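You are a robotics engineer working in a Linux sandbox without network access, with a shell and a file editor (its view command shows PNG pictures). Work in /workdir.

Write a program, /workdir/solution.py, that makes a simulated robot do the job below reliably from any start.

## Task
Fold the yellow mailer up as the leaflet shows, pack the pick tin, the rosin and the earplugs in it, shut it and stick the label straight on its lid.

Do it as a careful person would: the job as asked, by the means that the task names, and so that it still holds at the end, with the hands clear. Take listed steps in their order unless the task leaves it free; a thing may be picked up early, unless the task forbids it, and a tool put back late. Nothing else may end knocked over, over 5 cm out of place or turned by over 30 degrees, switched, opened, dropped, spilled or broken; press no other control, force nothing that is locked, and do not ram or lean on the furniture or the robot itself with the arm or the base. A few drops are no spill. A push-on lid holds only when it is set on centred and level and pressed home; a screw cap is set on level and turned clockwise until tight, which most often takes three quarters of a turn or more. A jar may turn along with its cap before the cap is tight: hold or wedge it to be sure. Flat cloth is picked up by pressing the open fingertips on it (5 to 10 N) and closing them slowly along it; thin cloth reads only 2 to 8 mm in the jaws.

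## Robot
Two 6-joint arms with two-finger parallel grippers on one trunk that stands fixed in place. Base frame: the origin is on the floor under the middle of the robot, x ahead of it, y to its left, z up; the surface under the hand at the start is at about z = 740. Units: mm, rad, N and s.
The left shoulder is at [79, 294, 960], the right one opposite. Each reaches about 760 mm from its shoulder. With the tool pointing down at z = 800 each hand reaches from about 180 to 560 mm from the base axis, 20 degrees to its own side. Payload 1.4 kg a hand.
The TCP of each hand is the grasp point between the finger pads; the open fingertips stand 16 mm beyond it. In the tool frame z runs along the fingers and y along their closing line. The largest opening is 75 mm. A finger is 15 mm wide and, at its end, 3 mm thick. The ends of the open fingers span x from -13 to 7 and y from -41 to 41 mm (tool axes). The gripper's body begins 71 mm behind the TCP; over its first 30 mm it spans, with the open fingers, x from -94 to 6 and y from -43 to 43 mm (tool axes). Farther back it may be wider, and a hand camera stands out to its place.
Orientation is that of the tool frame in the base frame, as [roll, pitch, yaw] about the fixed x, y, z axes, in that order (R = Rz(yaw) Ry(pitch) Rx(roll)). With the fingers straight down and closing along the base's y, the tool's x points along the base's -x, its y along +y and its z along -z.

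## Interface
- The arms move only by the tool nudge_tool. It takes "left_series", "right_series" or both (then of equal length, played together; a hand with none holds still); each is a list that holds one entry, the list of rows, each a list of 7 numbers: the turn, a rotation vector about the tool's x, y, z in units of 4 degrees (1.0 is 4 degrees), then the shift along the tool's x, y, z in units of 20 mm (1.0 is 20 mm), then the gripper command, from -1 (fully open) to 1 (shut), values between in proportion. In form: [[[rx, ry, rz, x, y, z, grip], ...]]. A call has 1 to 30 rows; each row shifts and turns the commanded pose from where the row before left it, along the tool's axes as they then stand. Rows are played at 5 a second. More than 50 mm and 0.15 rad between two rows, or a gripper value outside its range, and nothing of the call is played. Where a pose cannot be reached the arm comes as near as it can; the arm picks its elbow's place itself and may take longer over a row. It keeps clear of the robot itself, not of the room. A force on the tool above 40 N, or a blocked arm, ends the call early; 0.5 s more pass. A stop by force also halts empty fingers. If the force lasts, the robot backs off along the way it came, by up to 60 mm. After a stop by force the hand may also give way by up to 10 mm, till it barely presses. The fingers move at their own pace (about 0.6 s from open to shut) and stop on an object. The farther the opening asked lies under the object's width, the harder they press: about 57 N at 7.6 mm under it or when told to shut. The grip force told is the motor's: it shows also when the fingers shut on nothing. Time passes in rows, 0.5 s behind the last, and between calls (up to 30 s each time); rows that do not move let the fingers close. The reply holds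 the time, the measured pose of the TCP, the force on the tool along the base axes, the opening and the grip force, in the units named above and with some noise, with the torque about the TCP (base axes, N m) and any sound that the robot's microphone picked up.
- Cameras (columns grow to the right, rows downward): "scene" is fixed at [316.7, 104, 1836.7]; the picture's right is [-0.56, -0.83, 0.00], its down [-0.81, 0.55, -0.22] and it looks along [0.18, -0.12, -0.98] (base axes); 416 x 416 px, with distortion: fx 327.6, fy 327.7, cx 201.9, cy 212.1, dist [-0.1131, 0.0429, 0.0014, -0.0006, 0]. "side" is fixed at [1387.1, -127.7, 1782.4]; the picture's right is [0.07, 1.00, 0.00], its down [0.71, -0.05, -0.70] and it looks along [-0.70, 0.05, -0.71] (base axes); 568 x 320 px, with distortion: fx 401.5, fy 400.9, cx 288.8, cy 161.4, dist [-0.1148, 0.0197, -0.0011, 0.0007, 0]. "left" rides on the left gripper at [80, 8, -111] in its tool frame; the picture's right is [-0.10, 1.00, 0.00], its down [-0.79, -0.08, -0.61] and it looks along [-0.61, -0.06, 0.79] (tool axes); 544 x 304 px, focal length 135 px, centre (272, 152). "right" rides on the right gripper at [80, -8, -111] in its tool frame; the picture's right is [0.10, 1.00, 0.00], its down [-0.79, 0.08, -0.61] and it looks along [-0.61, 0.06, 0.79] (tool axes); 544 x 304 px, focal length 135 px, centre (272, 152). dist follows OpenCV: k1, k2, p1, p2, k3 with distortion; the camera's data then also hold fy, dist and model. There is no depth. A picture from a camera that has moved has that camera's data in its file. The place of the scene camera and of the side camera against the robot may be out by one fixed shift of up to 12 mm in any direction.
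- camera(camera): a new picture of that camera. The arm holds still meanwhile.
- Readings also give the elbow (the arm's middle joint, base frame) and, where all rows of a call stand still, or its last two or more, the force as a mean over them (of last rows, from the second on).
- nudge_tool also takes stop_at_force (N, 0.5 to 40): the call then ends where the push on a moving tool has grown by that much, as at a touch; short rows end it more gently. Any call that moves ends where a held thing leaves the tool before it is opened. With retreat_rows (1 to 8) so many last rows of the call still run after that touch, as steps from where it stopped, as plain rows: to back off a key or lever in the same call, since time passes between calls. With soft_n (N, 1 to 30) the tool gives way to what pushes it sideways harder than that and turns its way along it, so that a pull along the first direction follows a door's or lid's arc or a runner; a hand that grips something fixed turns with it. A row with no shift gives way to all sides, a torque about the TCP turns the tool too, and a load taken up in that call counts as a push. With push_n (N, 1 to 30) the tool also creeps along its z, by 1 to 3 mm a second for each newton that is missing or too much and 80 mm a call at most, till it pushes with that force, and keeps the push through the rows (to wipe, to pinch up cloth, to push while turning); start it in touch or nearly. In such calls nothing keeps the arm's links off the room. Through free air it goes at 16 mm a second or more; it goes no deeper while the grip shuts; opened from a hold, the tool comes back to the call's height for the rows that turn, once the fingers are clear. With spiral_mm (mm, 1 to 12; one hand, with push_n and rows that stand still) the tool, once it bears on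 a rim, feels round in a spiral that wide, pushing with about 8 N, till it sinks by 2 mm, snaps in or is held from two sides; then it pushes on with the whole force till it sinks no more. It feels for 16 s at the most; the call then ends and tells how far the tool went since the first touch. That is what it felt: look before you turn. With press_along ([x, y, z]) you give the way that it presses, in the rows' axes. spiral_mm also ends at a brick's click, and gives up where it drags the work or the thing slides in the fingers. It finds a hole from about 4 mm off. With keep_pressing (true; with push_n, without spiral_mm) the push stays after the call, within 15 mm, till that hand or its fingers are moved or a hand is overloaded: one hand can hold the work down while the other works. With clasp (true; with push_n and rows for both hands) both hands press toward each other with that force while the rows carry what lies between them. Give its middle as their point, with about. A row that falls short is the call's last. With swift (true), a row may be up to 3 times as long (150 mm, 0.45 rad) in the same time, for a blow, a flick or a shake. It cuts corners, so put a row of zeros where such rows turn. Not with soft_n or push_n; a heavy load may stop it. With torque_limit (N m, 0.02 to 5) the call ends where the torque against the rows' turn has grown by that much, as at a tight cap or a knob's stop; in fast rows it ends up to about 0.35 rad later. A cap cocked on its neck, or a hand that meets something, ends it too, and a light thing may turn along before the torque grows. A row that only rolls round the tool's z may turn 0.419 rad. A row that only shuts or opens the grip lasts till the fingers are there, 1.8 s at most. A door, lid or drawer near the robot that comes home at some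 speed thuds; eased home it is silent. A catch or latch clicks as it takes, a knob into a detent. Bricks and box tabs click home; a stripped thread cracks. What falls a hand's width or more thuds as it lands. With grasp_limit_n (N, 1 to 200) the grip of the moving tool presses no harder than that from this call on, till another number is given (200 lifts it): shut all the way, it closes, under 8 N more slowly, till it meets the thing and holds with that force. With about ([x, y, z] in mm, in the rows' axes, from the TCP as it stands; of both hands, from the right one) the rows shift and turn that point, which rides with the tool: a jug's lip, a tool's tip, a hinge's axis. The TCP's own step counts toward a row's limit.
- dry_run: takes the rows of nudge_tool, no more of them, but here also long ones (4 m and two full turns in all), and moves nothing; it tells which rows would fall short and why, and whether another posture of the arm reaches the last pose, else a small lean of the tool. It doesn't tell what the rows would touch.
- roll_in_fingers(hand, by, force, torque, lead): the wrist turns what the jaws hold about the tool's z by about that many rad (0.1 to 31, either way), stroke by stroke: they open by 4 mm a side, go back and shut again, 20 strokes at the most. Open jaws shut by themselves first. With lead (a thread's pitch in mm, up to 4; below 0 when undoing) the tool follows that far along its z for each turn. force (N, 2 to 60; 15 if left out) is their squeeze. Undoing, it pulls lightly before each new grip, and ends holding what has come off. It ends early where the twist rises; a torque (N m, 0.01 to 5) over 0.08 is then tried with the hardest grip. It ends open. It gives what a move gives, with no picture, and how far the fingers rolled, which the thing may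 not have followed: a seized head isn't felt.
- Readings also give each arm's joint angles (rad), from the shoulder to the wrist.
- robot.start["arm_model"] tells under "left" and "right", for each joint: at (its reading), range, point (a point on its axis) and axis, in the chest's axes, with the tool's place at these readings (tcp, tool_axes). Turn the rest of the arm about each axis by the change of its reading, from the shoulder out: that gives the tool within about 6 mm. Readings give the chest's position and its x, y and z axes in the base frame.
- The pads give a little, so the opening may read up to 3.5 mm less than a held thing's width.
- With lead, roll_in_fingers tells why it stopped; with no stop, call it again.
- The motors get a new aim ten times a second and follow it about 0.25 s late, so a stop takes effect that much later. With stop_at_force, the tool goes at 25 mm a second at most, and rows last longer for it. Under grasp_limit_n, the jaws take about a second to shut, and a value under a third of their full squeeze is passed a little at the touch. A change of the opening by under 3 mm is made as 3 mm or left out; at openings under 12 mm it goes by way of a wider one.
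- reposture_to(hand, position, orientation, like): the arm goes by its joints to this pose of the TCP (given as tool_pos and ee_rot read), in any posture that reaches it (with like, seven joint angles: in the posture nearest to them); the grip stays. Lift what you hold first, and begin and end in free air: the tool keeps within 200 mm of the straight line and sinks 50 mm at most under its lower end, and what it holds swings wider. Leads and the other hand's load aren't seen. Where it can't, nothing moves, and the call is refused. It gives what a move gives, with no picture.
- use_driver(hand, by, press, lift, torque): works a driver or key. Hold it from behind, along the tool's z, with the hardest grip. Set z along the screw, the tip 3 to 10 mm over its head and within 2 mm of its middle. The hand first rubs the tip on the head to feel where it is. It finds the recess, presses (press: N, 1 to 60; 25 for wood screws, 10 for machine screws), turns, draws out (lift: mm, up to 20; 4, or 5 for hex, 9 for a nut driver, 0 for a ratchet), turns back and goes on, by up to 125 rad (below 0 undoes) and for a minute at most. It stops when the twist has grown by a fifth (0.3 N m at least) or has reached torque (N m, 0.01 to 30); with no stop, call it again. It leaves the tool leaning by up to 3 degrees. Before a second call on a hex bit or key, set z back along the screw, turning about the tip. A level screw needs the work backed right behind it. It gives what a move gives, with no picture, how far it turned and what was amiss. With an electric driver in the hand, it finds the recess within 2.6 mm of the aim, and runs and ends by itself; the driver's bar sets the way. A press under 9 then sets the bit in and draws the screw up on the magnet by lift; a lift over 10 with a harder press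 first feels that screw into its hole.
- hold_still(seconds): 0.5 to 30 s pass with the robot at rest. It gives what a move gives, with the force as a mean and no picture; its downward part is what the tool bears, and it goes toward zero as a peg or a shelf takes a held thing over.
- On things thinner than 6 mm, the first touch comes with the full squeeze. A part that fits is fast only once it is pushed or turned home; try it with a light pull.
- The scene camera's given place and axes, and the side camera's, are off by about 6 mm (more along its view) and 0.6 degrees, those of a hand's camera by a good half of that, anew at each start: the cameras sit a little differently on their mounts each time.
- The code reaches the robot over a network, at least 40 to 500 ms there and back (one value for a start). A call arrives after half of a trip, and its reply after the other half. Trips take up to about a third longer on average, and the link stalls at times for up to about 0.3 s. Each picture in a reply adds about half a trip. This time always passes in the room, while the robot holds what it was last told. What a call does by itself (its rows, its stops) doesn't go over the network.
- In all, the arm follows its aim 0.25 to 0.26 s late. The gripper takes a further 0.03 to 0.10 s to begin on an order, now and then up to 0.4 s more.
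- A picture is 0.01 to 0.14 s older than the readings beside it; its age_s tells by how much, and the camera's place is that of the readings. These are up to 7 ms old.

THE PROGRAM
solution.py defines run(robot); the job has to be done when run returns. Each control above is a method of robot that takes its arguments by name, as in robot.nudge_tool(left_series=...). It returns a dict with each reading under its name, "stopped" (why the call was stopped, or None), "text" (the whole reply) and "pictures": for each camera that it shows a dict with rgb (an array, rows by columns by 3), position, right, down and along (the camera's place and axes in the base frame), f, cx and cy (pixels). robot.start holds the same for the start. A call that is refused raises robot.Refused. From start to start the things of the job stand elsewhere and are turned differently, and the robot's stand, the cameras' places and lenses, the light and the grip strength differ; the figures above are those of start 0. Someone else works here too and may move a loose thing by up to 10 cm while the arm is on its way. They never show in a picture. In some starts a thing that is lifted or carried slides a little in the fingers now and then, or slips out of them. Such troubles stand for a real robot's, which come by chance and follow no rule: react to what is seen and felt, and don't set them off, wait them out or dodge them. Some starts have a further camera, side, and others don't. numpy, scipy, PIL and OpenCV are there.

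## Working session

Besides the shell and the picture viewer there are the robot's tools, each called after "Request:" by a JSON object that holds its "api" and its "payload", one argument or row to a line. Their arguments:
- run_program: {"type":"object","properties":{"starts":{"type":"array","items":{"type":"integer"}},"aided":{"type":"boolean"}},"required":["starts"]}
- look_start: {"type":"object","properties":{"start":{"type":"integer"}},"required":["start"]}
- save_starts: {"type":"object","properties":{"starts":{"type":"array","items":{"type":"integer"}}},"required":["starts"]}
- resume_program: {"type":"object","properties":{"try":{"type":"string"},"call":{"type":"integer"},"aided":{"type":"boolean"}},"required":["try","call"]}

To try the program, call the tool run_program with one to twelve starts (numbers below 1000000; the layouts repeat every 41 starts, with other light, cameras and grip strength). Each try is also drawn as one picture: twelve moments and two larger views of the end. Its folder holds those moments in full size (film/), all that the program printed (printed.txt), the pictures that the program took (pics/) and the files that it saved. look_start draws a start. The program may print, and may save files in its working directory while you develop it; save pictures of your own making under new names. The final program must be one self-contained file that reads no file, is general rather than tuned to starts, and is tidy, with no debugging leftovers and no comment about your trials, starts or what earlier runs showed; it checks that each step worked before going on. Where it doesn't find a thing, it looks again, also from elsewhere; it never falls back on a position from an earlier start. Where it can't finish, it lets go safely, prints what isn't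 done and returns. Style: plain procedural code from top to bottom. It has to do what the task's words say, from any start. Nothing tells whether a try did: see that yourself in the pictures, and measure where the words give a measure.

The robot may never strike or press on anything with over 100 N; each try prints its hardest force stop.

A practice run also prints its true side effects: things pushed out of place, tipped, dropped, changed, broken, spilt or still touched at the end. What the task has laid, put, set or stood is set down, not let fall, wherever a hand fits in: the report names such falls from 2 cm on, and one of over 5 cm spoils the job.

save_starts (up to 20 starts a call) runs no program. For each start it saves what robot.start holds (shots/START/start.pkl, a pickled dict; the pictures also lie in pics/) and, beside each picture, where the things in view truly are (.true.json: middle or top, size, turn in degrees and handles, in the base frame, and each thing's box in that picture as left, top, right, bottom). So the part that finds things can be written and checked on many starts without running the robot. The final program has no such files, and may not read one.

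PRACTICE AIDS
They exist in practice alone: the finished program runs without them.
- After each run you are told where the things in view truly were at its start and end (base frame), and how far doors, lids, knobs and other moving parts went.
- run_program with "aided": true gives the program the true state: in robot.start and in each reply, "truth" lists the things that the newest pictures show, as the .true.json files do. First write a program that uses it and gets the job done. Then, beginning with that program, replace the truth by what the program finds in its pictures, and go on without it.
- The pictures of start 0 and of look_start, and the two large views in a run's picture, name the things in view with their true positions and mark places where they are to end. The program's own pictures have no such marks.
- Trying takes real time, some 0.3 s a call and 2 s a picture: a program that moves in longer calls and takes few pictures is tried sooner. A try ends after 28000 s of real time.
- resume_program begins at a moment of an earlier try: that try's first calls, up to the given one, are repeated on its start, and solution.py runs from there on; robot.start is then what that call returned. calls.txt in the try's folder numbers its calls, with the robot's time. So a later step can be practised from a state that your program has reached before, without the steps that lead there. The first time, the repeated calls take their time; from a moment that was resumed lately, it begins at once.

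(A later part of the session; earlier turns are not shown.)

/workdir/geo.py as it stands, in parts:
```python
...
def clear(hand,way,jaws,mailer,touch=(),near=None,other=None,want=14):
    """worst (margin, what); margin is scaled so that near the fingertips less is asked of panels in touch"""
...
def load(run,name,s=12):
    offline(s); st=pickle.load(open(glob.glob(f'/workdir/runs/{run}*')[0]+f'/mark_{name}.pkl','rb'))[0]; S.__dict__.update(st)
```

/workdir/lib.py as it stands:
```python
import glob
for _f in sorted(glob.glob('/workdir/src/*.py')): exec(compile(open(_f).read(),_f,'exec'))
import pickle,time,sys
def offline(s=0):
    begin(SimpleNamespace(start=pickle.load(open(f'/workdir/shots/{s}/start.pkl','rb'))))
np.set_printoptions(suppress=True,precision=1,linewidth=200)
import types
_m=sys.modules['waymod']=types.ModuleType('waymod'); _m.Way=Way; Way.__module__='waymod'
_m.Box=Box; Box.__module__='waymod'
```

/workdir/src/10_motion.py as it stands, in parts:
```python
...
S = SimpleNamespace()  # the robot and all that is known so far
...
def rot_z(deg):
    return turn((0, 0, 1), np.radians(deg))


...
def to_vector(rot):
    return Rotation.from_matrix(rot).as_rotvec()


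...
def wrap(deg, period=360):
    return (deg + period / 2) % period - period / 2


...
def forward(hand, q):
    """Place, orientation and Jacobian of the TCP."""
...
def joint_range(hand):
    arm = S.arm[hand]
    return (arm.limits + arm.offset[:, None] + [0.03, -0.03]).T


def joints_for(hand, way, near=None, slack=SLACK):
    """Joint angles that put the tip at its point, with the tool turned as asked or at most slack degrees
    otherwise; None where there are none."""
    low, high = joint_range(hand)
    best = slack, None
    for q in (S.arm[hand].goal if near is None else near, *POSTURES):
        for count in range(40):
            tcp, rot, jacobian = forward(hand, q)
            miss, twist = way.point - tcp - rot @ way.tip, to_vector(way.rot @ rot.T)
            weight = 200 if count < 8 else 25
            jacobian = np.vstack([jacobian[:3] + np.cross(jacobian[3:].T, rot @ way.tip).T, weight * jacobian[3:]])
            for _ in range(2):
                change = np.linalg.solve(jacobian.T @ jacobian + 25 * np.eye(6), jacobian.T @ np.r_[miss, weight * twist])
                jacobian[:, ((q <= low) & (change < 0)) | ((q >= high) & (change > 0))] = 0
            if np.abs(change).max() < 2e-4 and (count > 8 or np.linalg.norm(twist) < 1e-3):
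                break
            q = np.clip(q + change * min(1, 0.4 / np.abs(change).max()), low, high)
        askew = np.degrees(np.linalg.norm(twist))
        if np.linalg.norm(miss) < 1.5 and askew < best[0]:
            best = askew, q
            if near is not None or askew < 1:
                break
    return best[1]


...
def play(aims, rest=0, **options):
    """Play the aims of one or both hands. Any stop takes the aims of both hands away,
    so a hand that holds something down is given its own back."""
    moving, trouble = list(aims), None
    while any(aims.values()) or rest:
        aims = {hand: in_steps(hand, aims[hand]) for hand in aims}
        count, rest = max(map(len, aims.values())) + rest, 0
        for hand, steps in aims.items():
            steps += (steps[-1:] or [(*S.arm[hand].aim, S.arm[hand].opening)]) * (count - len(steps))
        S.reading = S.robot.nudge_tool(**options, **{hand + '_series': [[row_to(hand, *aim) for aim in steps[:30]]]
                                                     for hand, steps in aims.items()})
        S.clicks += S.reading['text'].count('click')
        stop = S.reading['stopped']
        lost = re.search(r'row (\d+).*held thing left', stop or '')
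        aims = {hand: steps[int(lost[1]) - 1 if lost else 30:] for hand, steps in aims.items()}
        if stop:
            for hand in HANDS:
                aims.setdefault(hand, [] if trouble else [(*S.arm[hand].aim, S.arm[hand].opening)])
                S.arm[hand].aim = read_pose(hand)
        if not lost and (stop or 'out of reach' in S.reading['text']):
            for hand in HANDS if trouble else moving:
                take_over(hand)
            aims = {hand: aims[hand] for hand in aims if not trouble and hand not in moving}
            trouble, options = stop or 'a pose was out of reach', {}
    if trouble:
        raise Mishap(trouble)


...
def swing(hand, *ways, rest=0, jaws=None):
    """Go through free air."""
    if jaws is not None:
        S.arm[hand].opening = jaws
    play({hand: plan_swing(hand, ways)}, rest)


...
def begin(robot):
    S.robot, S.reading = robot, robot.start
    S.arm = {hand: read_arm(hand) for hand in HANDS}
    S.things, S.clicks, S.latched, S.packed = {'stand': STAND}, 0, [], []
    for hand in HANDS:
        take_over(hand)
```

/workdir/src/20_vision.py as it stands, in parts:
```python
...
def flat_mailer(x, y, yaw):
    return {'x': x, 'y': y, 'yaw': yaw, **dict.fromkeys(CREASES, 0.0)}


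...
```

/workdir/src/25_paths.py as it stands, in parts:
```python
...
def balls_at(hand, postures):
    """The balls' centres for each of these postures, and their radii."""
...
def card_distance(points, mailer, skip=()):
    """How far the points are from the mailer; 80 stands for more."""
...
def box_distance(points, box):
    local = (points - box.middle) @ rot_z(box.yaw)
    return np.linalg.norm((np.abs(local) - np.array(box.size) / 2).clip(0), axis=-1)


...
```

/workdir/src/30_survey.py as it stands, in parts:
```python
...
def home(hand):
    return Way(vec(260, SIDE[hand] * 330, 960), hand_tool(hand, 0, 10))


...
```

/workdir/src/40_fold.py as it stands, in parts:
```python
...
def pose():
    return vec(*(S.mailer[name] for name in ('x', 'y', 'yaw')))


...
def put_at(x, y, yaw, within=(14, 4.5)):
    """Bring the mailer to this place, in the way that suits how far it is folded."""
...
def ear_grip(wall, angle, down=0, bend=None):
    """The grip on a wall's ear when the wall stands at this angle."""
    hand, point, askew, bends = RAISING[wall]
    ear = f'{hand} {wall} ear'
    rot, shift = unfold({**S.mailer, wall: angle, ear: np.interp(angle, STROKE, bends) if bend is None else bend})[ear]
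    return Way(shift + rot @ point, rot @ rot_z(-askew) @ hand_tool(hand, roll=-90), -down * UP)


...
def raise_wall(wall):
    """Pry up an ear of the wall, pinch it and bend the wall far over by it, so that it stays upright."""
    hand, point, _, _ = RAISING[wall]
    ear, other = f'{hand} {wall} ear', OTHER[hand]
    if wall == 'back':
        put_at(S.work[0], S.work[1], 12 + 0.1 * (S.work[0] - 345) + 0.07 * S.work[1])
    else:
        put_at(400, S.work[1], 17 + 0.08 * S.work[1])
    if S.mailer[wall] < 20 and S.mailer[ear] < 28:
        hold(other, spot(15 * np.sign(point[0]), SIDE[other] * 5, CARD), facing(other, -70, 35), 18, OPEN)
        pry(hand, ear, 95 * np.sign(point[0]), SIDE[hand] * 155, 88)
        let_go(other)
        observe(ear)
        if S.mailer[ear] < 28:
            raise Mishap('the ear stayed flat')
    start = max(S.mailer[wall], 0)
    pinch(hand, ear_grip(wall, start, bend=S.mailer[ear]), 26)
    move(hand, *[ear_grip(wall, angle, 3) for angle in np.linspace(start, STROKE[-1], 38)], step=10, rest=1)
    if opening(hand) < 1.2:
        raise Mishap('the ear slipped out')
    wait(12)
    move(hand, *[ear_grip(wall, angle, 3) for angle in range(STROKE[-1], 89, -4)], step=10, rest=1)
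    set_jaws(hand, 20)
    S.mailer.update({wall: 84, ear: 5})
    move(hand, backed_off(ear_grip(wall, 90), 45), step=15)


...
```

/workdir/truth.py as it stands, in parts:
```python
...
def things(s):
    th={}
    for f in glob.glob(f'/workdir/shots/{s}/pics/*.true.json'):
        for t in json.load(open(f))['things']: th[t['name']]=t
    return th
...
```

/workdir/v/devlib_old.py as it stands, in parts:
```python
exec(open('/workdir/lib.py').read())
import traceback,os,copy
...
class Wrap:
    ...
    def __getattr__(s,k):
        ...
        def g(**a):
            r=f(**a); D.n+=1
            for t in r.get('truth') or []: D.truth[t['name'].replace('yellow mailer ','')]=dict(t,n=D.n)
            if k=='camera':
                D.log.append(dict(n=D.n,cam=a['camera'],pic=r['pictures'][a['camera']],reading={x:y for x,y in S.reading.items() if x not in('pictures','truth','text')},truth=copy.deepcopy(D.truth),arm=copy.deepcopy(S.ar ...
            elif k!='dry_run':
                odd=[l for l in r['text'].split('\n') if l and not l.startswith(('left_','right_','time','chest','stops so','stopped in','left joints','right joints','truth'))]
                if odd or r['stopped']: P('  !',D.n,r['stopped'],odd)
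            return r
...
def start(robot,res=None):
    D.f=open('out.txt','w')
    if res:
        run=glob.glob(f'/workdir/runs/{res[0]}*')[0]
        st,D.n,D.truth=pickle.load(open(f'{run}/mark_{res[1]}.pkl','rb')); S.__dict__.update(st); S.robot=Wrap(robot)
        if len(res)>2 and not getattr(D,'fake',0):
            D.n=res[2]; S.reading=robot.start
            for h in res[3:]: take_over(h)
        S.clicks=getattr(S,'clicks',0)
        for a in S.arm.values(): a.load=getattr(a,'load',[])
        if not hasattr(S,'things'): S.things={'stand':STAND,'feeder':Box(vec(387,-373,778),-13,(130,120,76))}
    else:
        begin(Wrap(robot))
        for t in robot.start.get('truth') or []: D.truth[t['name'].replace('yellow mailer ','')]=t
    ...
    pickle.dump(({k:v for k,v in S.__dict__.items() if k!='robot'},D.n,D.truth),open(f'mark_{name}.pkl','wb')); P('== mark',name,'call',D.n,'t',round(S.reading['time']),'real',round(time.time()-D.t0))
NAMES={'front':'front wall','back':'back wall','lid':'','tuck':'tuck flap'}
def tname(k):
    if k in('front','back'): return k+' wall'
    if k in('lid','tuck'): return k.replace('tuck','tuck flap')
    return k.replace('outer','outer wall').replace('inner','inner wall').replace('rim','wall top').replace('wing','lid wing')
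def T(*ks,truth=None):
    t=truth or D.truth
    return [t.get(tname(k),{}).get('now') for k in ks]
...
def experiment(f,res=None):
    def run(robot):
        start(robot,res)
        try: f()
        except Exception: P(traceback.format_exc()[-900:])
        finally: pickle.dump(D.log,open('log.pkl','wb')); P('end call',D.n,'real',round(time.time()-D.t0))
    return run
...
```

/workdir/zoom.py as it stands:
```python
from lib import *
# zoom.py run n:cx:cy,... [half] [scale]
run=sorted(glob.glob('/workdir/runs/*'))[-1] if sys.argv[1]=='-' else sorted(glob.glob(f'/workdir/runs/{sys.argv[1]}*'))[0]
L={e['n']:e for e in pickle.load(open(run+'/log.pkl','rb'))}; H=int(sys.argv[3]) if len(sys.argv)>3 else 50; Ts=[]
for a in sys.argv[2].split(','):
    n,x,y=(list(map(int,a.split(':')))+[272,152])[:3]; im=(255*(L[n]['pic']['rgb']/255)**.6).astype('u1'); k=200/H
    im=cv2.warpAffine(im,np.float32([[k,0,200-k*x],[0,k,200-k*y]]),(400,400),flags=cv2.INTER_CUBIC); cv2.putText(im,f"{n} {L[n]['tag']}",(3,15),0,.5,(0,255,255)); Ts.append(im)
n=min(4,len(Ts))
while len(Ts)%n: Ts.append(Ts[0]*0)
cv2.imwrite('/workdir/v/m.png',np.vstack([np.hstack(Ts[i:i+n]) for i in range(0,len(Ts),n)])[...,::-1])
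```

```bash
cd /workdir
cat > dev2.py <<'E'
exec(open('/workdir/lib.py').read())
import traceback,os,copy
D=SimpleNamespace(n=0,log=[],truth={},t0=time.time(),tag='',off=None,stage=0,cheat=True,k=0)
SHORT=lambda t:t.replace('yellow mailer ','')
class Wrap:
    def __init__(s,r): s._r=r; s.start=r.start; s.Refused=r.Refused
    def __getattr__(s,k):
        f=getattr(s._r,k)
        def g(**a):
            r=f(**a); D.n+=1
            for t in r.get('truth') or []: D.truth[SHORT(t['name'])]=dict(t,n=D.n)
            if k=='camera':
                D.log.append(dict(n=D.n,cam=a['camera'],pic=r['pictures'][a['camera']],reading={x:y for x,y in S.reading.items() if x not in('pictures','truth','text')},truth=copy.deepcopy(D.truth),arm=copy.deepcopy(S.arm),mailer=dict(getattr(S,'mailer',{})),things=dict(S.things),tag=D.tag,by=sys._getframe(2).f_code.co_name,off=D.off))
            elif k!='dry_run':
                odd=[l[:150] for l in r['text'].split('\n') if l and not l.startswith(('left_','right_','time','chest','stops so','stopped in','left joints','right joints','truth'))]
                if odd or (r['stopped'] and 'held thing' not in r['stopped']): P('  !',D.n,stack(),(r['stopped'] or '')[:90],odd)
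            return r
        return g
def stack():
    return '>'.join(f'{f.name}:{f.lineno}' for f in traceback.extract_stack() if '/src/' in f.filename and f.filename.split('/')[-1][:2] not in('10','90') and f.name not in('achieve',))
def P(*a):
    print(*[np.round(x,1).tolist() if isinstance(x,(np.ndarray,float)) else x for x in a],file=D.f); D.f.flush()
def mark(name):
    pickle.dump(({k:v for k,v in S.__dict__.items() if k!='robot'},D.n,D.truth,D.off,D.stage),open(f'mark_{D.n}.pkl','wb')); P(f'== {D.n} t{S.reading["time"]:.0f} r{time.time()-D.t0:.0f}',name)
def tname(k):
    if k in('front','back'): return k+' wall'
    if k in('lid','tuck'): return k.replace('tuck','tuck flap')
    return k.replace('outer','outer wall').replace('inner','inner wall').replace('rim','wall top').replace('wing','lid wing')
def to_cal(p,off=None):
    c0,c1,a=off or D.off; p=vec(*p); return np.r_[c1+(rot_z(a)@np.r_[p[:2]-c0,0])[:2],p[2:]]
def true_mailer(truth=None,off=None,base=None):
    truth=truth or D.truth; m=dict(base or S.mailer)
    for k in CREASES:
        v=truth.get(tname(k),{}).get('now')
        if v is not None: m[k]=v
    t=truth['yellow mailer']; c,yaw=vec(*t['centre']),t['yaw']+90; l=truth.get('lid')
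    if l and l.get('n',0)>t.get('n',0) and l['now']>60:
        a=l['axis']; yaw=np.degrees(np.arctan2(a[0],-a[1])); c=vec(*l['pivot'])-rot_z(yaw)@(59+74*cos(m['back']),0,0)
    p=to_cal(c,off); m.update(x=p[0],y=p[1],yaw=wrap(yaw+(off or D.off)[2])); return m
AB=lambda k:''.join(w[0] for w in k.split()).upper() if ' ' in k else k
def state(m,ks=None): return f"({m['x']:.0f},{m['y']:.0f},{m['yaw']:.1f}) "+' '.join(f'{AB(k)}{m[k]:.0f}' for k in (ks or CREASES) if ks or abs(m[k])>6)
def thing_error(name,box):
    t=D.truth.get(name)
    return '' if not t else f"{name} {np.round(box.middle[:2]).tolist()} yaw {box.yaw:.0f} err {np.round(box.middle[:2]-to_cal(t['centre'])[:2],1).tolist()} {wrap(box.yaw-t['yaw']-D.off[2]-90*(name=='label'),180):.1f}"
_survey,_observe,_achieve,_seek,_put_at=survey,observe,achieve,seek,put_at
def survey():
    _survey(); t=D.truth.get('yellow mailer')
    if t: D.off=(vec(*t['centre'][:2]),pose()[:2],wrap(S.mailer['yaw']-t['yaw']-90)); P('cal',pose(),'off',D.off[1]-D.off[0],D.off[2])
    mark('surveyed')
def observe(*ks):
    expected=dict(S.mailer); D.tag=','.join(ks); r=_observe(*ks); D.tag=''
    if D.off:
        m=true_mailer(base=expected); bad=' '.join(f'{AB(k)}{S.mailer[k]-m[k]:+.0f}' for k in m if abs(S.mailer[k]-m[k])>(2.5 if k in'xy' else 1.5 if k=='yaw' else 6))
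        P('   T',state(m),'tilt%s'%D.truth['yellow mailer'].get('tilt') if D.truth['yellow mailer'].get('tilt') else '','| err',bad)
        if D.cheat: S.mailer=m
    else: P('   V',state(S.mailer))
    return r
def seek(name,*a):
    b=_seek(name,*a)
    if D.off and (name=='label' or D.stage>0 or name not in D.__dict__): P('   saw',thing_error(name,b)); D.__dict__[name]=1
    return b
def achieve(what,is_done,step,*a,**k):
    def marked(): mark(what); step()
    return _achieve(what,is_done,marked,*a,**k)
def print(*a,file=None,_p=print,**k):
    if file is None and hasattr(D,'f'): _p('  MSG',*a,file=D.f); D.f.flush()
    _p(*a,file=file,**k)
def where_things():
    m=true_mailer(); out=[]
    for k in (*ITEMS,'label'):
        t=D.truth.get(k)
        if t: out.append(f"{k} {np.round(rot_z(-m['yaw'])@(to_cal(t['centre'])-(m['x'],m['y'],TABLE))).tolist()} yaw {wrap(t['yaw']+D.off[2]+90*(k=='label')-m['yaw'],180):.1f} tilt {t.get('tilt')}")
    P('   '+'; '.join(out))
def full(res=None,cheat=True,upto=99,then=None):
    def run(robot):
        D.f=open('out.txt','w'); D.cheat=cheat
        if res:
            st,D.n,D.truth,D.off,D.stage=pickle.load(open(glob.glob(f'/workdir/runs/{res[0]}*')[0]+f'/mark_{res[1]}.pkl','rb')); S.__dict__.update(st); S.robot=Wrap(robot)
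        else:
            begin(Wrap(robot))
            for t in robot.start.get('truth') or []: D.truth[SHORT(t['name'])]=dict(t,n=0)
        try:
            if then: then()
            else:
                for D.stage in range(D.stage,min(upto,len(STEPS))):
                    if D.stage: mark('stage '+STEPS[D.stage].__name__)
                    STEPS[D.stage]()
                    if D.off and D.stage>=4: where_things()
        except Exception as e: P('FAILED',repr(e),'>'.join(f'{f.name}:{f.lineno}' for f in traceback.extract_tb(e.__traceback__)[1:]))
        finally:
            pickle.dump(D.log,open('log.pkl','wb')); P('end call',D.n,'t',round(S.reading['time']),'real',round(time.time()-D.t0),'cpu',round(time.process_time()))
    return run
E
cat > fake2.py <<'E'
"""python fake2.py N..: whole job on a perfect-tracking stand-in; reports reach failures and tight gaps"""
import os,sys
os.makedirs('/tmp/fk',exist_ok=True); os.chdir('/tmp/fk')
exec(open('/workdir/dev2.py').read())
TH=pickle.load(open('/workdir/v/things.pkl','rb'))
class Fake:
    Refused=Exception
    def __init__(s,n): s.start=pickle.load(open(f'/workdir/shots/{n}/start.pkl','rb'))
    def __getattr__(s,k):
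        def f(**a):
            r=dict(S.reading); r.update(stopped=None,text='click' if 'latch' in stack() else '',truth=[]); r['time']+=.7+a.get('seconds',0)+.2*max([len(v[0]) for x,v in a.items() if 'series' in x]+[0])
            for h in HANDS:
                q=S.arm[h].goal-S.arm[h].offset; j=np.zeros(7); j[JOINTS]=q; t,R,_=forward(h,q)
                r.update({h+'_joint angles':j,h+'_tool_pos':t,h+'_ee_rot':Rotation.from_matrix(R).as_euler('xyz'),h+'_contact_force':-np.array(S.arm[h].force),h+'_opening':max(2.1 if 'pack' not in stack() else ITEMS[[k for k in PACKED if k not in S.packed][0]][1],S.arm[h].opening)}); r.pop(h+'_mean force',None)
            return r
        return f
snap=lambda c:None
def survey():
    t=TH[N]['yellow mailer']; S.mailer=flat_mailer(*t['centre'][:2],wrap(t['yaw']+90))
    for h in HANDS: swing(h,home(h))
def track(v,k): return S.mailer,0
def find_thing(v,name,near,within):
    if name=='label': t=TH[N][name]; return Box(vec(*t['centre']),wrap(t['yaw']+90),LABEL)
    if name in S.things: POS[name]=S.things[name]
    t=TH[N].get(name) or dict(centre=(230,250,748),yaw=-90); return POS.setdefault(name,Box(vec(*t['centre']),t['yaw'],ITEMS[name]))
_push=push_item
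def push_item(name,x,y): _push(name,x,y); POS[name]=S.things[name]; G['pushes']=G.get('pushes',0)+1
_aim=aim_for
def aim_for(h,q,force,tip):
    c,r=balls_at(h,q); o,ro=balls_at(OTHER[h],S.arm[OTHER[h]].goal); st=stack(); key='>'.join(x.split(':')[0] for x in st.split('>')[:3])
    g={'arm':(cdist(c[0],o[0])-ro-r[:,None]).min()}
    for k,b in S.things.items():
        if not(k in ITEMS and('push_item' in st or 'pick_up' in st)) and not(k in('label','feeder') and 'peel' in st): g[k]=(box_distance(c[0],b)-r).min()
    g['forearm-card']=(card_distance(c[0,:17],S.mailer)-r[:17]).min()
    for k,v in g.items():
        if v<LIM and 'together' not in st: G[h[0]+' '+key+' '+k]=min(v,G.get(h[0]+' '+key+' '+k,99))
    return _aim(h,q,force,tip)
_jf=joints_for
def joints_for(h,way,near=None,slack=SLACK):
    q=_jf(h,way,near,slack)
    if q is not None and sys._getframe(1).f_code.co_name=='plan':
        e=np.degrees(np.linalg.norm(to_vector(forward(h,q)[1].T@way.rot))); key='>'.join(x.split(':')[0] for x in stack().split('>')[:3])+' SLACK'
        if e>4: G[key]=max(e,G.get(key,0))
    return q
mark=lambda n:None; LIM=float(os.environ.get('LIM',4))
for N in map(int,sys.argv[1:]):
    S.__dict__.clear(); G={}; POS={}; D.stage=0; D.n=0; D.t0=time.time(); full()(Fake(N)); o=[l for l in open('out.txt').read().split('\n') if l and not l.startswith('   V') and 'click' not in l]
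    print(N,np.round(S.work),'\n  '.join(l[:200] for l in o),'\n    ',{k:round(v) for k,v in G.items()},file=sys.stdout)
E
time python fake2.py 12 26
```

```text
12 [345.  34.] end call 429 t 1115 real 16 cpu 17 
     {'pushes': 3, 'r raise_wall>pry arm': -9, 'l raise_wall>pry>lean arm': -9, 'l fold_ear>hold_bottom>hold forearm-card': -9, 'l observe>travel forearm-card': -2, 'l fold_side>hold_bottom>hold forearm-card': -7, 'l fold_side>pry>lean forearm-card': -11, 'r fold_side>lift_side>pinch feeder': 0, 'r fold_side>roll_side arm': 3}
raising the front wall: the right hand cannot reach [435. -21. 781.]
raising the front wall: the right hand cannot reach [435. -21. 781.]
raising the front wall: the right hand cannot reach [435. -21. 781.]
raising the front wall: the right hand cannot reach [435. -21. 781.]
raising the front wall: the right hand cannot reach [435. -21. 781.]
26 [385. 101.]   MSG raising the front wall: the right hand cannot reach [435. -21. 781.]
    MSG raising the front wall: the right hand cannot reach [435. -21. 781.]
    MSG raising the front wall: the right hand cannot reach [435. -21. 781.]
    MSG raising the front wall: the right hand cannot reach [435. -21. 781.]
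    MSG raising the front wall: the right hand cannot reach [435. -21. 781.]
  FAILED GiveUp('raising the front wall') raise_walls:16>achieve:64>achieve:88
  end call 161 t 367 real 7 cpu 24 
     {'pushes': 3, 'r raise_wall>pry arm': -9, 'l raise_wall>pry>lean arm': -9}
real	0m23.580s
user	0m23.523s
sys	0m0.176s
```

```bash
cd /workdir && python - <<'E'
exec(open('/workdir/lib.py').read())
offline(26); h='right'; print(joint_range(h))
for x,yaw in((400,25),(380,27),(365,28)):
    S.mailer=flat_mailer(x,101,yaw); q=joints_for(h,ear_grip('front',0))
    for a in range(0,147,3):
        w=ear_grip('front',a); q2=joints_for(h,w,q)
        if q2 is None: print(x,a,'fail'); break
        if a%24==0 or a>140: print(x,a,np.round(q2,2).tolist(),round(np.degrees(np.linalg.norm(to_vector(forward(h,q2)[1].T@w.rot))),1))
        q=q2
E
```

```text
[[-2.6 -1.5  0.1 -1.5  0.1 -2. ]
 [ 3.   2.   3.   1.5  3.1  2. ]]
400 0 [0.32, 0.66, 2.38, -0.56, 0.78, 0.43] 0.0
400 24 [0.32, 0.69, 1.98, 0.22, 0.79, 0.44] 0.0
400 48 [0.31, 0.94, 1.48, 0.85, 0.77, 0.5] 0.0
400 72 [0.28, 1.2, 1.11, 1.24, 0.69, 0.7] 0.0
400 96 [0.24, 1.19, 1.21, 1.18, 0.6, 1.18] 0.0
400 120 [0.26, 1.06, 1.4, 1.0, 0.64, 1.81] 0.0
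400 141 [0.28, 1.23, 1.05, 1.36, 0.72, 2.03] 0.1
400 144 [0.29, 1.29, 0.93, 1.46, 0.73, 2.03] 1.2
380 0 [0.32, 0.64, 2.42, -0.56, 0.76, 0.39] 0.0
380 24 [0.33, 0.67, 2.01, 0.22, 0.78, 0.4] 0.0
380 48 [0.33, 0.92, 1.53, 0.84, 0.78, 0.47] 0.0
380 72 [0.29, 1.17, 1.17, 1.23, 0.69, 0.67] 0.0
380 96 [0.26, 1.17, 1.26, 1.17, 0.61, 1.14] 0.0
380 120 [0.27, 1.04, 1.45, 1.0, 0.65, 1.77] 0.0
380 141 [0.3, 1.19, 1.12, 1.34, 0.73, 2.0] 0.0
380 144 [0.3, 1.23, 1.05, 1.4, 0.74, 2.03] 0.2
365 0 [0.33, 0.63, 2.46, -0.57, 0.75, 0.38] 0.0
365 24 [0.34, 0.65, 2.06, 0.21, 0.78, 0.39] 0.0
365 48 [0.34, 0.89, 1.58, 0.82, 0.78, 0.46] 0.0
365 72 [0.3, 1.14, 1.24, 1.2, 0.7, 0.66] 0.0
365 96 [0.27, 1.14, 1.33, 1.15, 0.61, 1.13] 0.0
365 120 [0.28, 1.01, 1.5, 0.98, 0.65, 1.76] 0.0
365 141 [0.31, 1.16, 1.2, 1.3, 0.73, 2.0] 0.0
365 144 [0.31, 1.18, 1.14, 1.36, 0.74, 2.03] 0.0
```

```bash
cd /workdir && python - <<'E'
p='src/10_motion.py'; s=open(p).read()
s=s.replace("weight = 200 if count < 8 else 25","weight, damping = (200, 25) if count < 8 else (25, 500)")
s=s.replace("""change = np.linalg.solve(jacobian.T @ jacobian + 25 * np.eye(6), jacobian.T @ np.r_[miss, weight * twist])""","""change = np.linalg.solve(jacobian.T @ jacobian + damping * np.eye(6),
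                                         jacobian.T @ np.r_[miss, weight * twist])""")
open(p,'w').write(s)
p='src/40_fold.py'; s=open(p).read()
s=s.replace("put_at(400, S.work[1], 17 + 0.08 * S.work[1])","put_at(400 - 0.22 * S.work[1], S.work[1], 17 + 0.1 * S.work[1])")
open(p,'w').write(s)
E
(LIM=0 python fake2.py 26 0 1 2 3 4 5 > a.txt &  LIM=0 python fake2.py 6 7 8 9 10 11 13 > b.txt; wait); cat a.txt b.txt | grep -v "^raising\|^fold" | sed "s/'l fold_ear>hold_bottom>hold forearm-card': -[0-9]*, //; s/'l fold_side>hold_bottom>hold forearm-card': -[0-9]*, //; s/'l fold_side>pry>lean forearm-card': -[0-9]*//; s/'r raise_wall>pry arm': -[0-9], 'l raise_wall>pry>lean arm': -[0-9], //" | cut -c1-420
```

```text
grep: (standard input): binary file matches
```

```bash
cd /workdir; ls; wc -l src/*.py; grep -a "" a.txt | tail -80; echo ------; grep -a "" b.txt | tail -80
```

```text
__pycache__
a.txt
b.txt
cal1.pkl
cal1.py
cal2.py
cal3.py
cam.py
chk.py
dev.py
dev2.py
devlib.py
fake.py
fake2.py
fit0.py
geo.py
hv.py
kin.py
lag.py
lib.py
maps.py
mont.py
o.sh
ov.py
pics
reach.py
runs
shots
show.py
sim.py
solution.py
src
start0
t.py
top.py
truth.py
v
zoom.py
  322 src/10_motion.py
  300 src/20_vision.py
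  124 src/25_paths.py
   55 src/30_survey.py
   77 src/35_things.py
   45 src/38_observe.py
  386 src/40_fold.py
   95 src/50_pack.py
   74 src/60_lid.py
   55 src/70_label.py
   54 src/90_run.py
 1587 total
26 [385. 101.] -30,26.0) front89 back89 lid91 tuck90 LFE88 LBE88 LW91 LO90 LR90 LI90 RFE88 RBE88 RW91 RO90 RR90 RI90
  end call 421 t 1123 real 19 cpu 19 
     {'pushes': 3, 'r raise_wall>pry arm': -9, 'l raise_wall>pry>lean arm': -9, 'l fold_ear>hold_bottom>hold forearm-card': -14, 'l observe>travel forearm-card': -9, 'l fold_side>hold_bottom>hold forearm-card': -13, 'l fold_side>pry>lean forearm-card': -16}
0 [385.   0.] end call 421 t 1101 real 19 cpu 38 
     {'pushes': 3, 'r raise_wall>pry arm': -9, 'l raise_wall>pry>lean arm': -9, 'l fold_ear>hold_bottom>hold forearm-card': -6, 'l fold_side>hold_bottom>hold forearm-card': -5, 'l fold_side>pry>lean forearm-card': -9}
1 [385.  23.]      V (385,23,17.6) back   V (400,0,17.0) back84 RFE45
  end call 413 t 1097 real 19 cpu 57 
     {'pushes': 3, 'r raise_wall>pry arm': -9, 'l raise_wall>pry>lean arm': -9, 'l fold_ear>hold_bottom>hold forearm-card': -8, 'l observe>travel forearm-card': -1, 'l fold_side>hold_bottom>hold forearm-card': -7, 'l fold_side>pry>lean forearm-card': -10, 'r fold_side>lift_side>pinch feeder': 0}
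packing the rosin: the left hand finds no free way
packing the rosin: the left hand finds no free way
packing the rosin: the left hand finds no free way
packing the rosin: the left hand finds no free way
2 [385.  30.] FAILED GiveUp('packing the rosin') pack_items:37>achieve:64>achieve:88
  end call 324 t 839 real 30 cpu 87 
     {'pushes': 3, 'r raise_wall>pry arm': -9, 'l raise_wall>pry>lean arm': -9, 'l fold_ear>hold_bottom>hold forearm-card': -9, 'l observe>travel forearm-card': -2, 'l fold_side>hold_bottom>hold forearm-card': -7, 'l fold_side>pry>lean forearm-card': -11, 'r fold_side>lift_side>pinch feeder': -1, 'r fold_side>lift_side feeder': -1}
3 [385.   0.] FAILED Mishap('the left hand cannot reach [593. 224. 850.]') prepare:10>make_room:35>seek_item:37>seek:59>seek:28>look:23>travel:118
  end call 6 t 16 real 0 cpu 87
   
     {}
4 [385.  29.] end call 412 t 1088 real 17 cpu 104 
     {'pushes': 3, 'r raise_wall>pry arm': -9, 'l raise_wall>pry>lean arm': -9, 'l fold_ear>hold_bottom>hold forearm-card': -9, 'l observe>travel forearm-card': -2, 'l fold_side>hold_bottom>hold forearm-card': -7, 'l fold_side>pry>lean forearm-card': -11}
5 [372.   0.]  V (398,0,0.0) front89 back89 lid91 tuck90 LFE88 LBE88 LW91 LO90 LR90 LI90 RFE88 RBE88 RW91 RO90 RR90 RI90
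  end call 421 t 1110 real 19 cpu 123 
     {'pushes': 3, 'r raise_wall>pry arm': -9, 'l raise_wall>pry>lean arm': -9, 'l fold_ear>hold_bottom>hold forearm-card': -6, 'l fold_side>hold_bottom>hold forearm-card': -5, 'l fold_side>pry>lean forearm-card': -9}
------
6 [345.   0.] 
  end call 422 t 1112 real 19 cpu 19 
     {'pushes': 3, 'r raise_wall>pry arm': -9, 'l raise_wall>pry>lean arm': -9, 'l fold_ear>hold_bottom>hold forearm-card': -6, 'l fold_side>hold_bottom>hold forearm-card': -5, 'l fold_side>pry>lean forearm-card': -8}
7 [385.   0.] 
  end call 425 t 1130 real 19 cpu 38 
     {'pushes': 3, 'raise_wall>put_at>slide SLACK': 12, 'r raise_wall>pry arm': -9, 'l raise_wall>pry>lean arm': -9, 'l fold_ear>hold_bottom>hold forearm-card': -6, 'l fold_side>hold_bottom>hold forearm-card': -5, 'l fold_side>pry>lean forearm-card': -9}
packing the rosin: the left hand finds no free way
packing the rosin: the left hand finds no free way
packing the rosin: the left hand finds no free way
packing the rosin: the left hand finds no free way
8 [385.   0.]   MSG packing the rosin: the left hand finds 
    MSG packing the rosin: the left hand finds no free way
    MSG packing the rosin: the left hand finds no free way
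  FAILED GiveUp('packing the rosin') pack_items:37>achieve:64>achieve:88
  end call 335 t 880 real 30 cpu 68 
     {'pushes': 3, 'raise_wall>put_at>slide SLACK': 9, 'r raise_wall>pry arm': -9, 'l raise_wall>pry>lean arm': -9, 'l fold_ear>hold_bottom>hold forearm-card': -6, 'l fold_side>hold_bottom>hold forearm-card': -5, 'l fold_side>pry>lean forearm-card': -9}
9 [345.   0.] 
  end call 421 t 1105 real 19 cpu 87 
     {'pushes': 3, 'l raise_wall pick tin': -1, 'r raise_wall>pry arm': -9, 'l raise_wall>pry>lean arm': -9, 'l fold_ear>hold_bottom>hold forearm-card': -7, 'l fold_side>hold_bottom>hold forearm-card': -5, 'l fold_side>pry>lean forearm-card': -9}
10 [345.  10.] 
  end call 422 t 1119 real 17 cpu 104 
     {'pushes': 3, 'l raise_wall pick tin': 0, 'r raise_wall>pry arm': -9, 'l raise_wall>pry>lean arm': -9, 'l fold_ear>hold_bottom>hold forearm-card': -7, 'l fold_side>hold_bottom>hold forearm-card': -6, 'l fold_side>pry>lean forearm-card': -9}
11 [345.   0.] end call 422 t 1112 real 20 cpu 124 
     {'pushes': 3, 'r raise_wall>pry arm': -9, 'l raise_wall>pry>lean arm': -9, 'l fold_ear>hold_bottom>hold forearm-card': -6, 'l fold_side>hold_bottom>hold forearm-card': -5, 'l fold_side>pry>lean forearm-card': -8}
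13 [345.   0.] end call 422 t 1112 real 20 cpu 143 
     {'pushes': 3, 'l raise_wall pick tin': -1, 'r raise_wall>pry arm': -9, 'l raise_wall>pry>lean arm': -9, 'l fold_ear>hold_bottom>hold forearm-card': -6, 'l fold_side>hold_bottom>hold forearm-card': -5, 'l fold_side>pry>lean forearm-card': -8}
```

```bash
cd /workdir; cat src/10_motion.py
```

```text
"""Fold the mailer, pack it, shut it and label it.

Lengths are in mm, forces in N, angles of poses and creases in degrees.
"""
import contextlib
import itertools
import re
from collections import namedtuple
from types import SimpleNamespace

import cv2
import numpy as np
from scipy.ndimage import map_coordinates
from scipy.sparse.csgraph import dijkstra
from scipy.spatial.distance import cdist
from scipy.spatial.transform import Rotation

HANDS = ('left', 'right')
SIDE = {'left': 1, 'right': -1}
OTHER = {'left': 'right', 'right': 'left'}
TABLE = 740.0
UP = np.array([0.0, 0.0, 1.0])

S = SimpleNamespace()  # the robot and all that is known so far


class Mishap(Exception):
    """A move did not go as planned; its step may be tried again."""


class GiveUp(Exception):
    """A step of the job cannot be done."""


# ---------------------------------------------------------------- geometry

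def turn(axis, rad):
    x, y, z = axis
    k = np.array([[0, -z, y], [z, 0, -x], [-y, x, 0]])
    return np.eye(3) + np.sin(rad) * k + (1 - np.cos(rad)) * k @ k


def rot_x(deg):
    return turn((1, 0, 0), np.radians(deg))


def rot_y(deg):
    return turn((0, 1, 0), np.radians(deg))


def rot_z(deg):
    return turn((0, 0, 1), np.radians(deg))


def from_vector(vector):
    size = np.linalg.norm(vector)
    return turn(vector / size, size) if size > 1e-12 else np.eye(3)


def to_vector(rot):
    return Rotation.from_matrix(rot).as_rotvec()


def vec(*values):
    return np.array(values, float)


def unit(vector):
    return vector / np.linalg.norm(vector, axis=-1, keepdims=True).clip(1e-9)


def cos(deg):
    return np.cos(np.radians(deg))


def sin(deg):
    return np.sin(np.radians(deg))


def wrap(deg, period=360):
    return (deg + period / 2) % period - period / 2


def tool(yaw=0, tilt=0, roll=0, spin=0):
    """Tool pointing down, its fingers tilted ahead and rolled to the left, all turned by yaw."""
    return rot_z(yaw) @ rot_x(roll) @ rot_y(-tilt) @ np.diag([-1.0, 1, -1]) @ rot_z(spin)


# ---------------------------------------------------------------- arms

JOINTS = [0, 1, 3, 4, 5, 6]                         # the readings that belong to real joints
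STIFFNESS = vec(80, 80, 80, 10, 10, 10)             # N m / rad
STICTION = vec(4.5, 14, 11, 7, 7.5, 7) / 1000       # rad by which a joint trails its aim
TIP = vec(0, 0, 14)                                 # end of the shut fingers in the tool frame
OPEN, SHUT = 75, 0
SLACK = 15                                          # degrees that the tool may be off where a joint is at its end
POSTURES = vec(0.5, 0.7, 1.4, 0.7, 1.57, 1.2), vec(0.5, 0.7, 1.4, 0.7, 1.57, -1.2)

Way = namedtuple('Way', 'point rot force tip jaws', defaults=((0, 0, 0), TIP, None))


def read_arm(hand):
    model = S.reading['arm_model'][hand]
    chest = np.array(S.reading['chest position'])
    return SimpleNamespace(
        at=np.array(model['at'])[JOINTS], limits=np.array(model['range'])[JOINTS],
        points=np.array(model['point'])[JOINTS] + chest, axes=unit(np.array(model['axis'])[JOINTS]),
        tcp=np.array(model['tcp']) + chest, rot=Rotation.from_matrix(np.array(model['tool_axes']).T).as_matrix(),
        offset=np.zeros(6), mount=np.zeros(6), opening=OPEN, load=[], holding=None)


def forward(hand, q):
    """Place, orientation and Jacobian of the TCP."""
    arm = S.arm[hand]
    rot, shift, points, axes = np.eye(3), np.zeros(3), [], []
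    for point, axis, angle in zip(arm.points, arm.axes, q - arm.at):
        points.append(rot @ point + shift)
        axes.append(rot @ axis)
        rot = rot @ turn(axis, angle)
        shift = points[-1] - rot @ point
    tcp = rot @ arm.tcp + shift
    return tcp, rot @ arm.rot, np.vstack([np.cross(axes, tcp - points).T, np.transpose(axes)])


def joint_range(hand):
    arm = S.arm[hand]
    return (arm.limits + arm.offset[:, None] + [0.03, -0.03]).T


def joints_for(hand, way, near=None, slack=SLACK):
    """Joint angles that put the tip at its point, with the tool turned as asked or at most slack degrees
    otherwise; None where there are none."""
    low, high = joint_range(hand)
    best = slack, None
    for q in (S.arm[hand].goal if near is None else near, *POSTURES):
        for count in range(40):
            tcp, rot, jacobian = forward(hand, q)
            miss, twist = way.point - tcp - rot @ way.tip, to_vector(way.rot @ rot.T)
            weight, damping = (200, 25) if count < 8 else (25, 500)
            jacobian = np.vstack([jacobian[:3] + np.cross(jacobian[3:].T, rot @ way.tip).T, weight * jacobian[3:]])
            for _ in range(2):
                change = np.linalg.solve(jacobian.T @ jacobian + damping * np.eye(6),
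                                         jacobian.T @ np.r_[miss, weight * twist])
                jacobian[:, ((q <= low) & (change < 0)) | ((q >= high) & (change > 0))] = 0
            if np.abs(change).max() < 2e-4 and (count > 8 or np.linalg.norm(twist) < 1e-3):
                break
            q = np.clip(q + change * min(1, 0.4 / np.abs(change).max()), low, high)
        askew = np.degrees(np.linalg.norm(twist))
        if np.linalg.norm(miss) < 1.5 and askew < best[0]:
            best = askew, q
            if near is not None or askew < 1:
                break
    return best[1]


def read_joints(hand):
    return np.array(S.reading[hand + '_joint angles'])[JOINTS]


def read_pose(hand):
    return (np.array(S.reading[hand + '_tool_pos']),
            Rotation.from_euler('xyz', S.reading[hand + '_ee_rot']).as_matrix())


def where(hand, tip=TIP):
    """Where a point of the tool really is, and how the tool is turned."""
    tcp, rot, _ = forward(hand, read_joints(hand) + S.arm[hand].offset)
    return Way(tcp + rot @ tip, rot, tip=tip)


def felt(hand):
    return np.array(S.reading.get(hand + '_mean force', S.reading[hand + '_contact_force']))


def opening(hand):
    return S.reading[hand + '_opening']


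def take_over(hand):
    """Plan on from where the arm has come to rest."""
    arm = S.arm[hand]
    arm.aim, arm.goal = read_pose(hand), read_joints(hand) + arm.offset
    arm.force, arm.drift = np.zeros(3), np.zeros(6)


def motor_aim(hand, motors):
    arm = S.arm[hand]
    return *forward(hand, np.clip(motors, *(arm.limits + [0.005, -0.005]).T))[:2], arm.opening


def aim_for(hand, q, force, tip):
    """The pose to command so that the soft arm rests at q while its tip pushes with this force."""
    arm = S.arm[hand]
    arm.drift = np.clip(arm.drift + (q - arm.goal) / 0.004, -1, 1)
    arm.goal, arm.force = q, force
    _, rot, jacobian = forward(hand, q)
    torque = (jacobian[:3].T @ force + jacobian[3:].T @ np.cross(rot @ tip, force)) / 1000
    motors = q - arm.offset + torque / STIFFNESS + arm.drift * STICTION
    return motor_aim(hand, motors)


def plan(hand, ways, step):
    """Aims that lead the tip along straight lines through these ways."""
    arm, aims = S.arm[hand], []
    for way in ways:
        arm.opening = arm.opening if way.jaws is None else way.jaws
        tcp, rot, _ = forward(hand, arm.goal)
        point, force, swing = tcp + rot @ way.tip, arm.force, to_vector(rot.T @ way.rot)
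        rows = np.linalg.norm([way.point - point, swing, way.force - force], axis=1) / (step, 0.1, 4)
        rows = max(1, int(np.ceil(rows.max() - 0.02)))
        for share in np.arange(1, rows + 1) / rows:
            between = Way(point + share * (way.point - point), rot @ from_vector(share * swing), tip=way.tip)
            q = joints_for(hand, between, arm.goal)
            if q is None or np.abs(q - arm.goal).max() > 0.7:
                take_over(hand)
                raise Mishap(f'the {hand} hand cannot reach {np.round(between.point)}')
            aims.append(aim_for(hand, q, force + share * (way.force - force), way.tip))
    return aims


def in_steps(hand, aims):
    """These aims, with more in between where a row cannot go that far."""
    steps, (start, facing) = [], S.arm[hand].aim
    for tcp, rot, jaws in aims:
        swing = to_vector(facing.T @ rot)
        parts = int(max(np.linalg.norm(tcp - start) / 49, np.linalg.norm(swing) / 0.147)) + 1
        steps += [(start + share * (tcp - start), facing @ from_vector(share * swing), jaws)
                  for share in np.arange(1, parts + 1) / parts]
        start, facing = tcp, rot
    return steps


def row_to(hand, tcp, rot, jaws):
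    (start, facing), S.arm[hand].aim = S.arm[hand].aim, (tcp, rot)
    return [*(np.degrees(to_vector(facing.T @ rot)) / 4).tolist(), *(facing.T @ (tcp - start) / 20).tolist(),
            float(1 - 2 * jaws / OPEN)]


def play(aims, rest=0, **options):
    """Play the aims of one or both hands. Any stop takes the aims of both hands away,
    so a hand that holds something down is given its own back."""
    moving, trouble = list(aims), None
    while any(aims.values()) or rest:
        aims = {hand: in_steps(hand, aims[hand]) for hand in aims}
        count, rest = max(map(len, aims.values())) + rest, 0
        for hand, steps in aims.items():
            steps += (steps[-1:] or [(*S.arm[hand].aim, S.arm[hand].opening)]) * (count - len(steps))
        S.reading = S.robot.nudge_tool(**options, **{hand + '_series': [[row_to(hand, *aim) for aim in steps[:30]]]
                                                     for hand, steps in aims.items()})
        S.clicks += S.reading['text'].count('click')
        stop = S.reading['stopped']
        lost = re.search(r'row (\d+).*held thing left', stop or '')
        aims = {hand: steps[int(lost[1]) - 1 if lost else 30:] for hand, steps in aims.items()}
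        if stop:
            for hand in HANDS:
                aims.setdefault(hand, [] if trouble else [(*S.arm[hand].aim, S.arm[hand].opening)])
                S.arm[hand].aim = read_pose(hand)
        if not lost and (stop or 'out of reach' in S.reading['text']):
            for hand in HANDS if trouble else moving:
                take_over(hand)
            aims = {hand: aims[hand] for hand in aims if not trouble and hand not in moving}
            trouble, options = stop or 'a pose was out of reach', {}
    if trouble:
        raise Mishap(trouble)


def move(hand, *ways, step=30, rest=0, jaws=None, **options):
    """Lead the tip along straight lines, by step mm a row."""
    if jaws is not None:
        S.arm[hand].opening = jaws
    play({hand: plan(hand, ways, step)}, rest, **options)


def plan_swing(hand, ways):
    """Aims that turn all joints evenly from way to way."""
    arm, aims = S.arm[hand], []
    for way in ways:
        start, end = arm.goal, joints_for(hand, way)
        if end is None:
            take_over(hand)
            raise Mishap(f'the {hand} hand cannot reach {np.round(way.point)}')
        rows = int(np.linalg.norm((end - start) * vec(1.3, 1, 1, 1, 1, 1)) / 0.12) + 1
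        aims += [aim_for(hand, start + (end - start) * row / rows, np.zeros(3), TIP) for row in range(1, rows + 1)]
    return aims


def swing(hand, *ways, rest=0, jaws=None):
    """Go through free air."""
    if jaws is not None:
        S.arm[hand].opening = jaws
    play({hand: plan_swing(hand, ways)}, rest)


def settle(hand, within=1.5):
    """Take up what the joints' friction has left of the last move."""
    arm = S.arm[hand]
    for _ in range(3):
        miss = arm.goal - arm.offset - read_joints(hand)
        if np.linalg.norm(forward(hand, arm.goal)[0] - where(hand, np.zeros(3)).point) < within:
            return
        off = np.abs(miss) > 0.002
        onward = arm.drift * miss > 0
        drift = np.where(onward, arm.drift + miss / STICTION, 0.9 * np.sign(miss))
        arm.drift = np.where(off, drift, 0).clip(-2.5, 2.5)
        play({hand: [motor_aim(hand, arm.goal - arm.offset + arm.drift * STICTION)]}, rest=1)


def set_jaws(hand, width, rest=3, **options):
    S.arm[hand].opening = width
    play({hand: []}, rest, **options)


def wait(seconds):
    S.reading = S.robot.hold_still(seconds=seconds)


def begin(robot):
    S.robot, S.reading = robot, robot.start
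    S.arm = {hand: read_arm(hand) for hand in HANDS}
    S.things, S.clicks, S.latched, S.packed = {'stand': STAND}, 0, [], []
    for hand in HANDS:
        take_over(hand)
```

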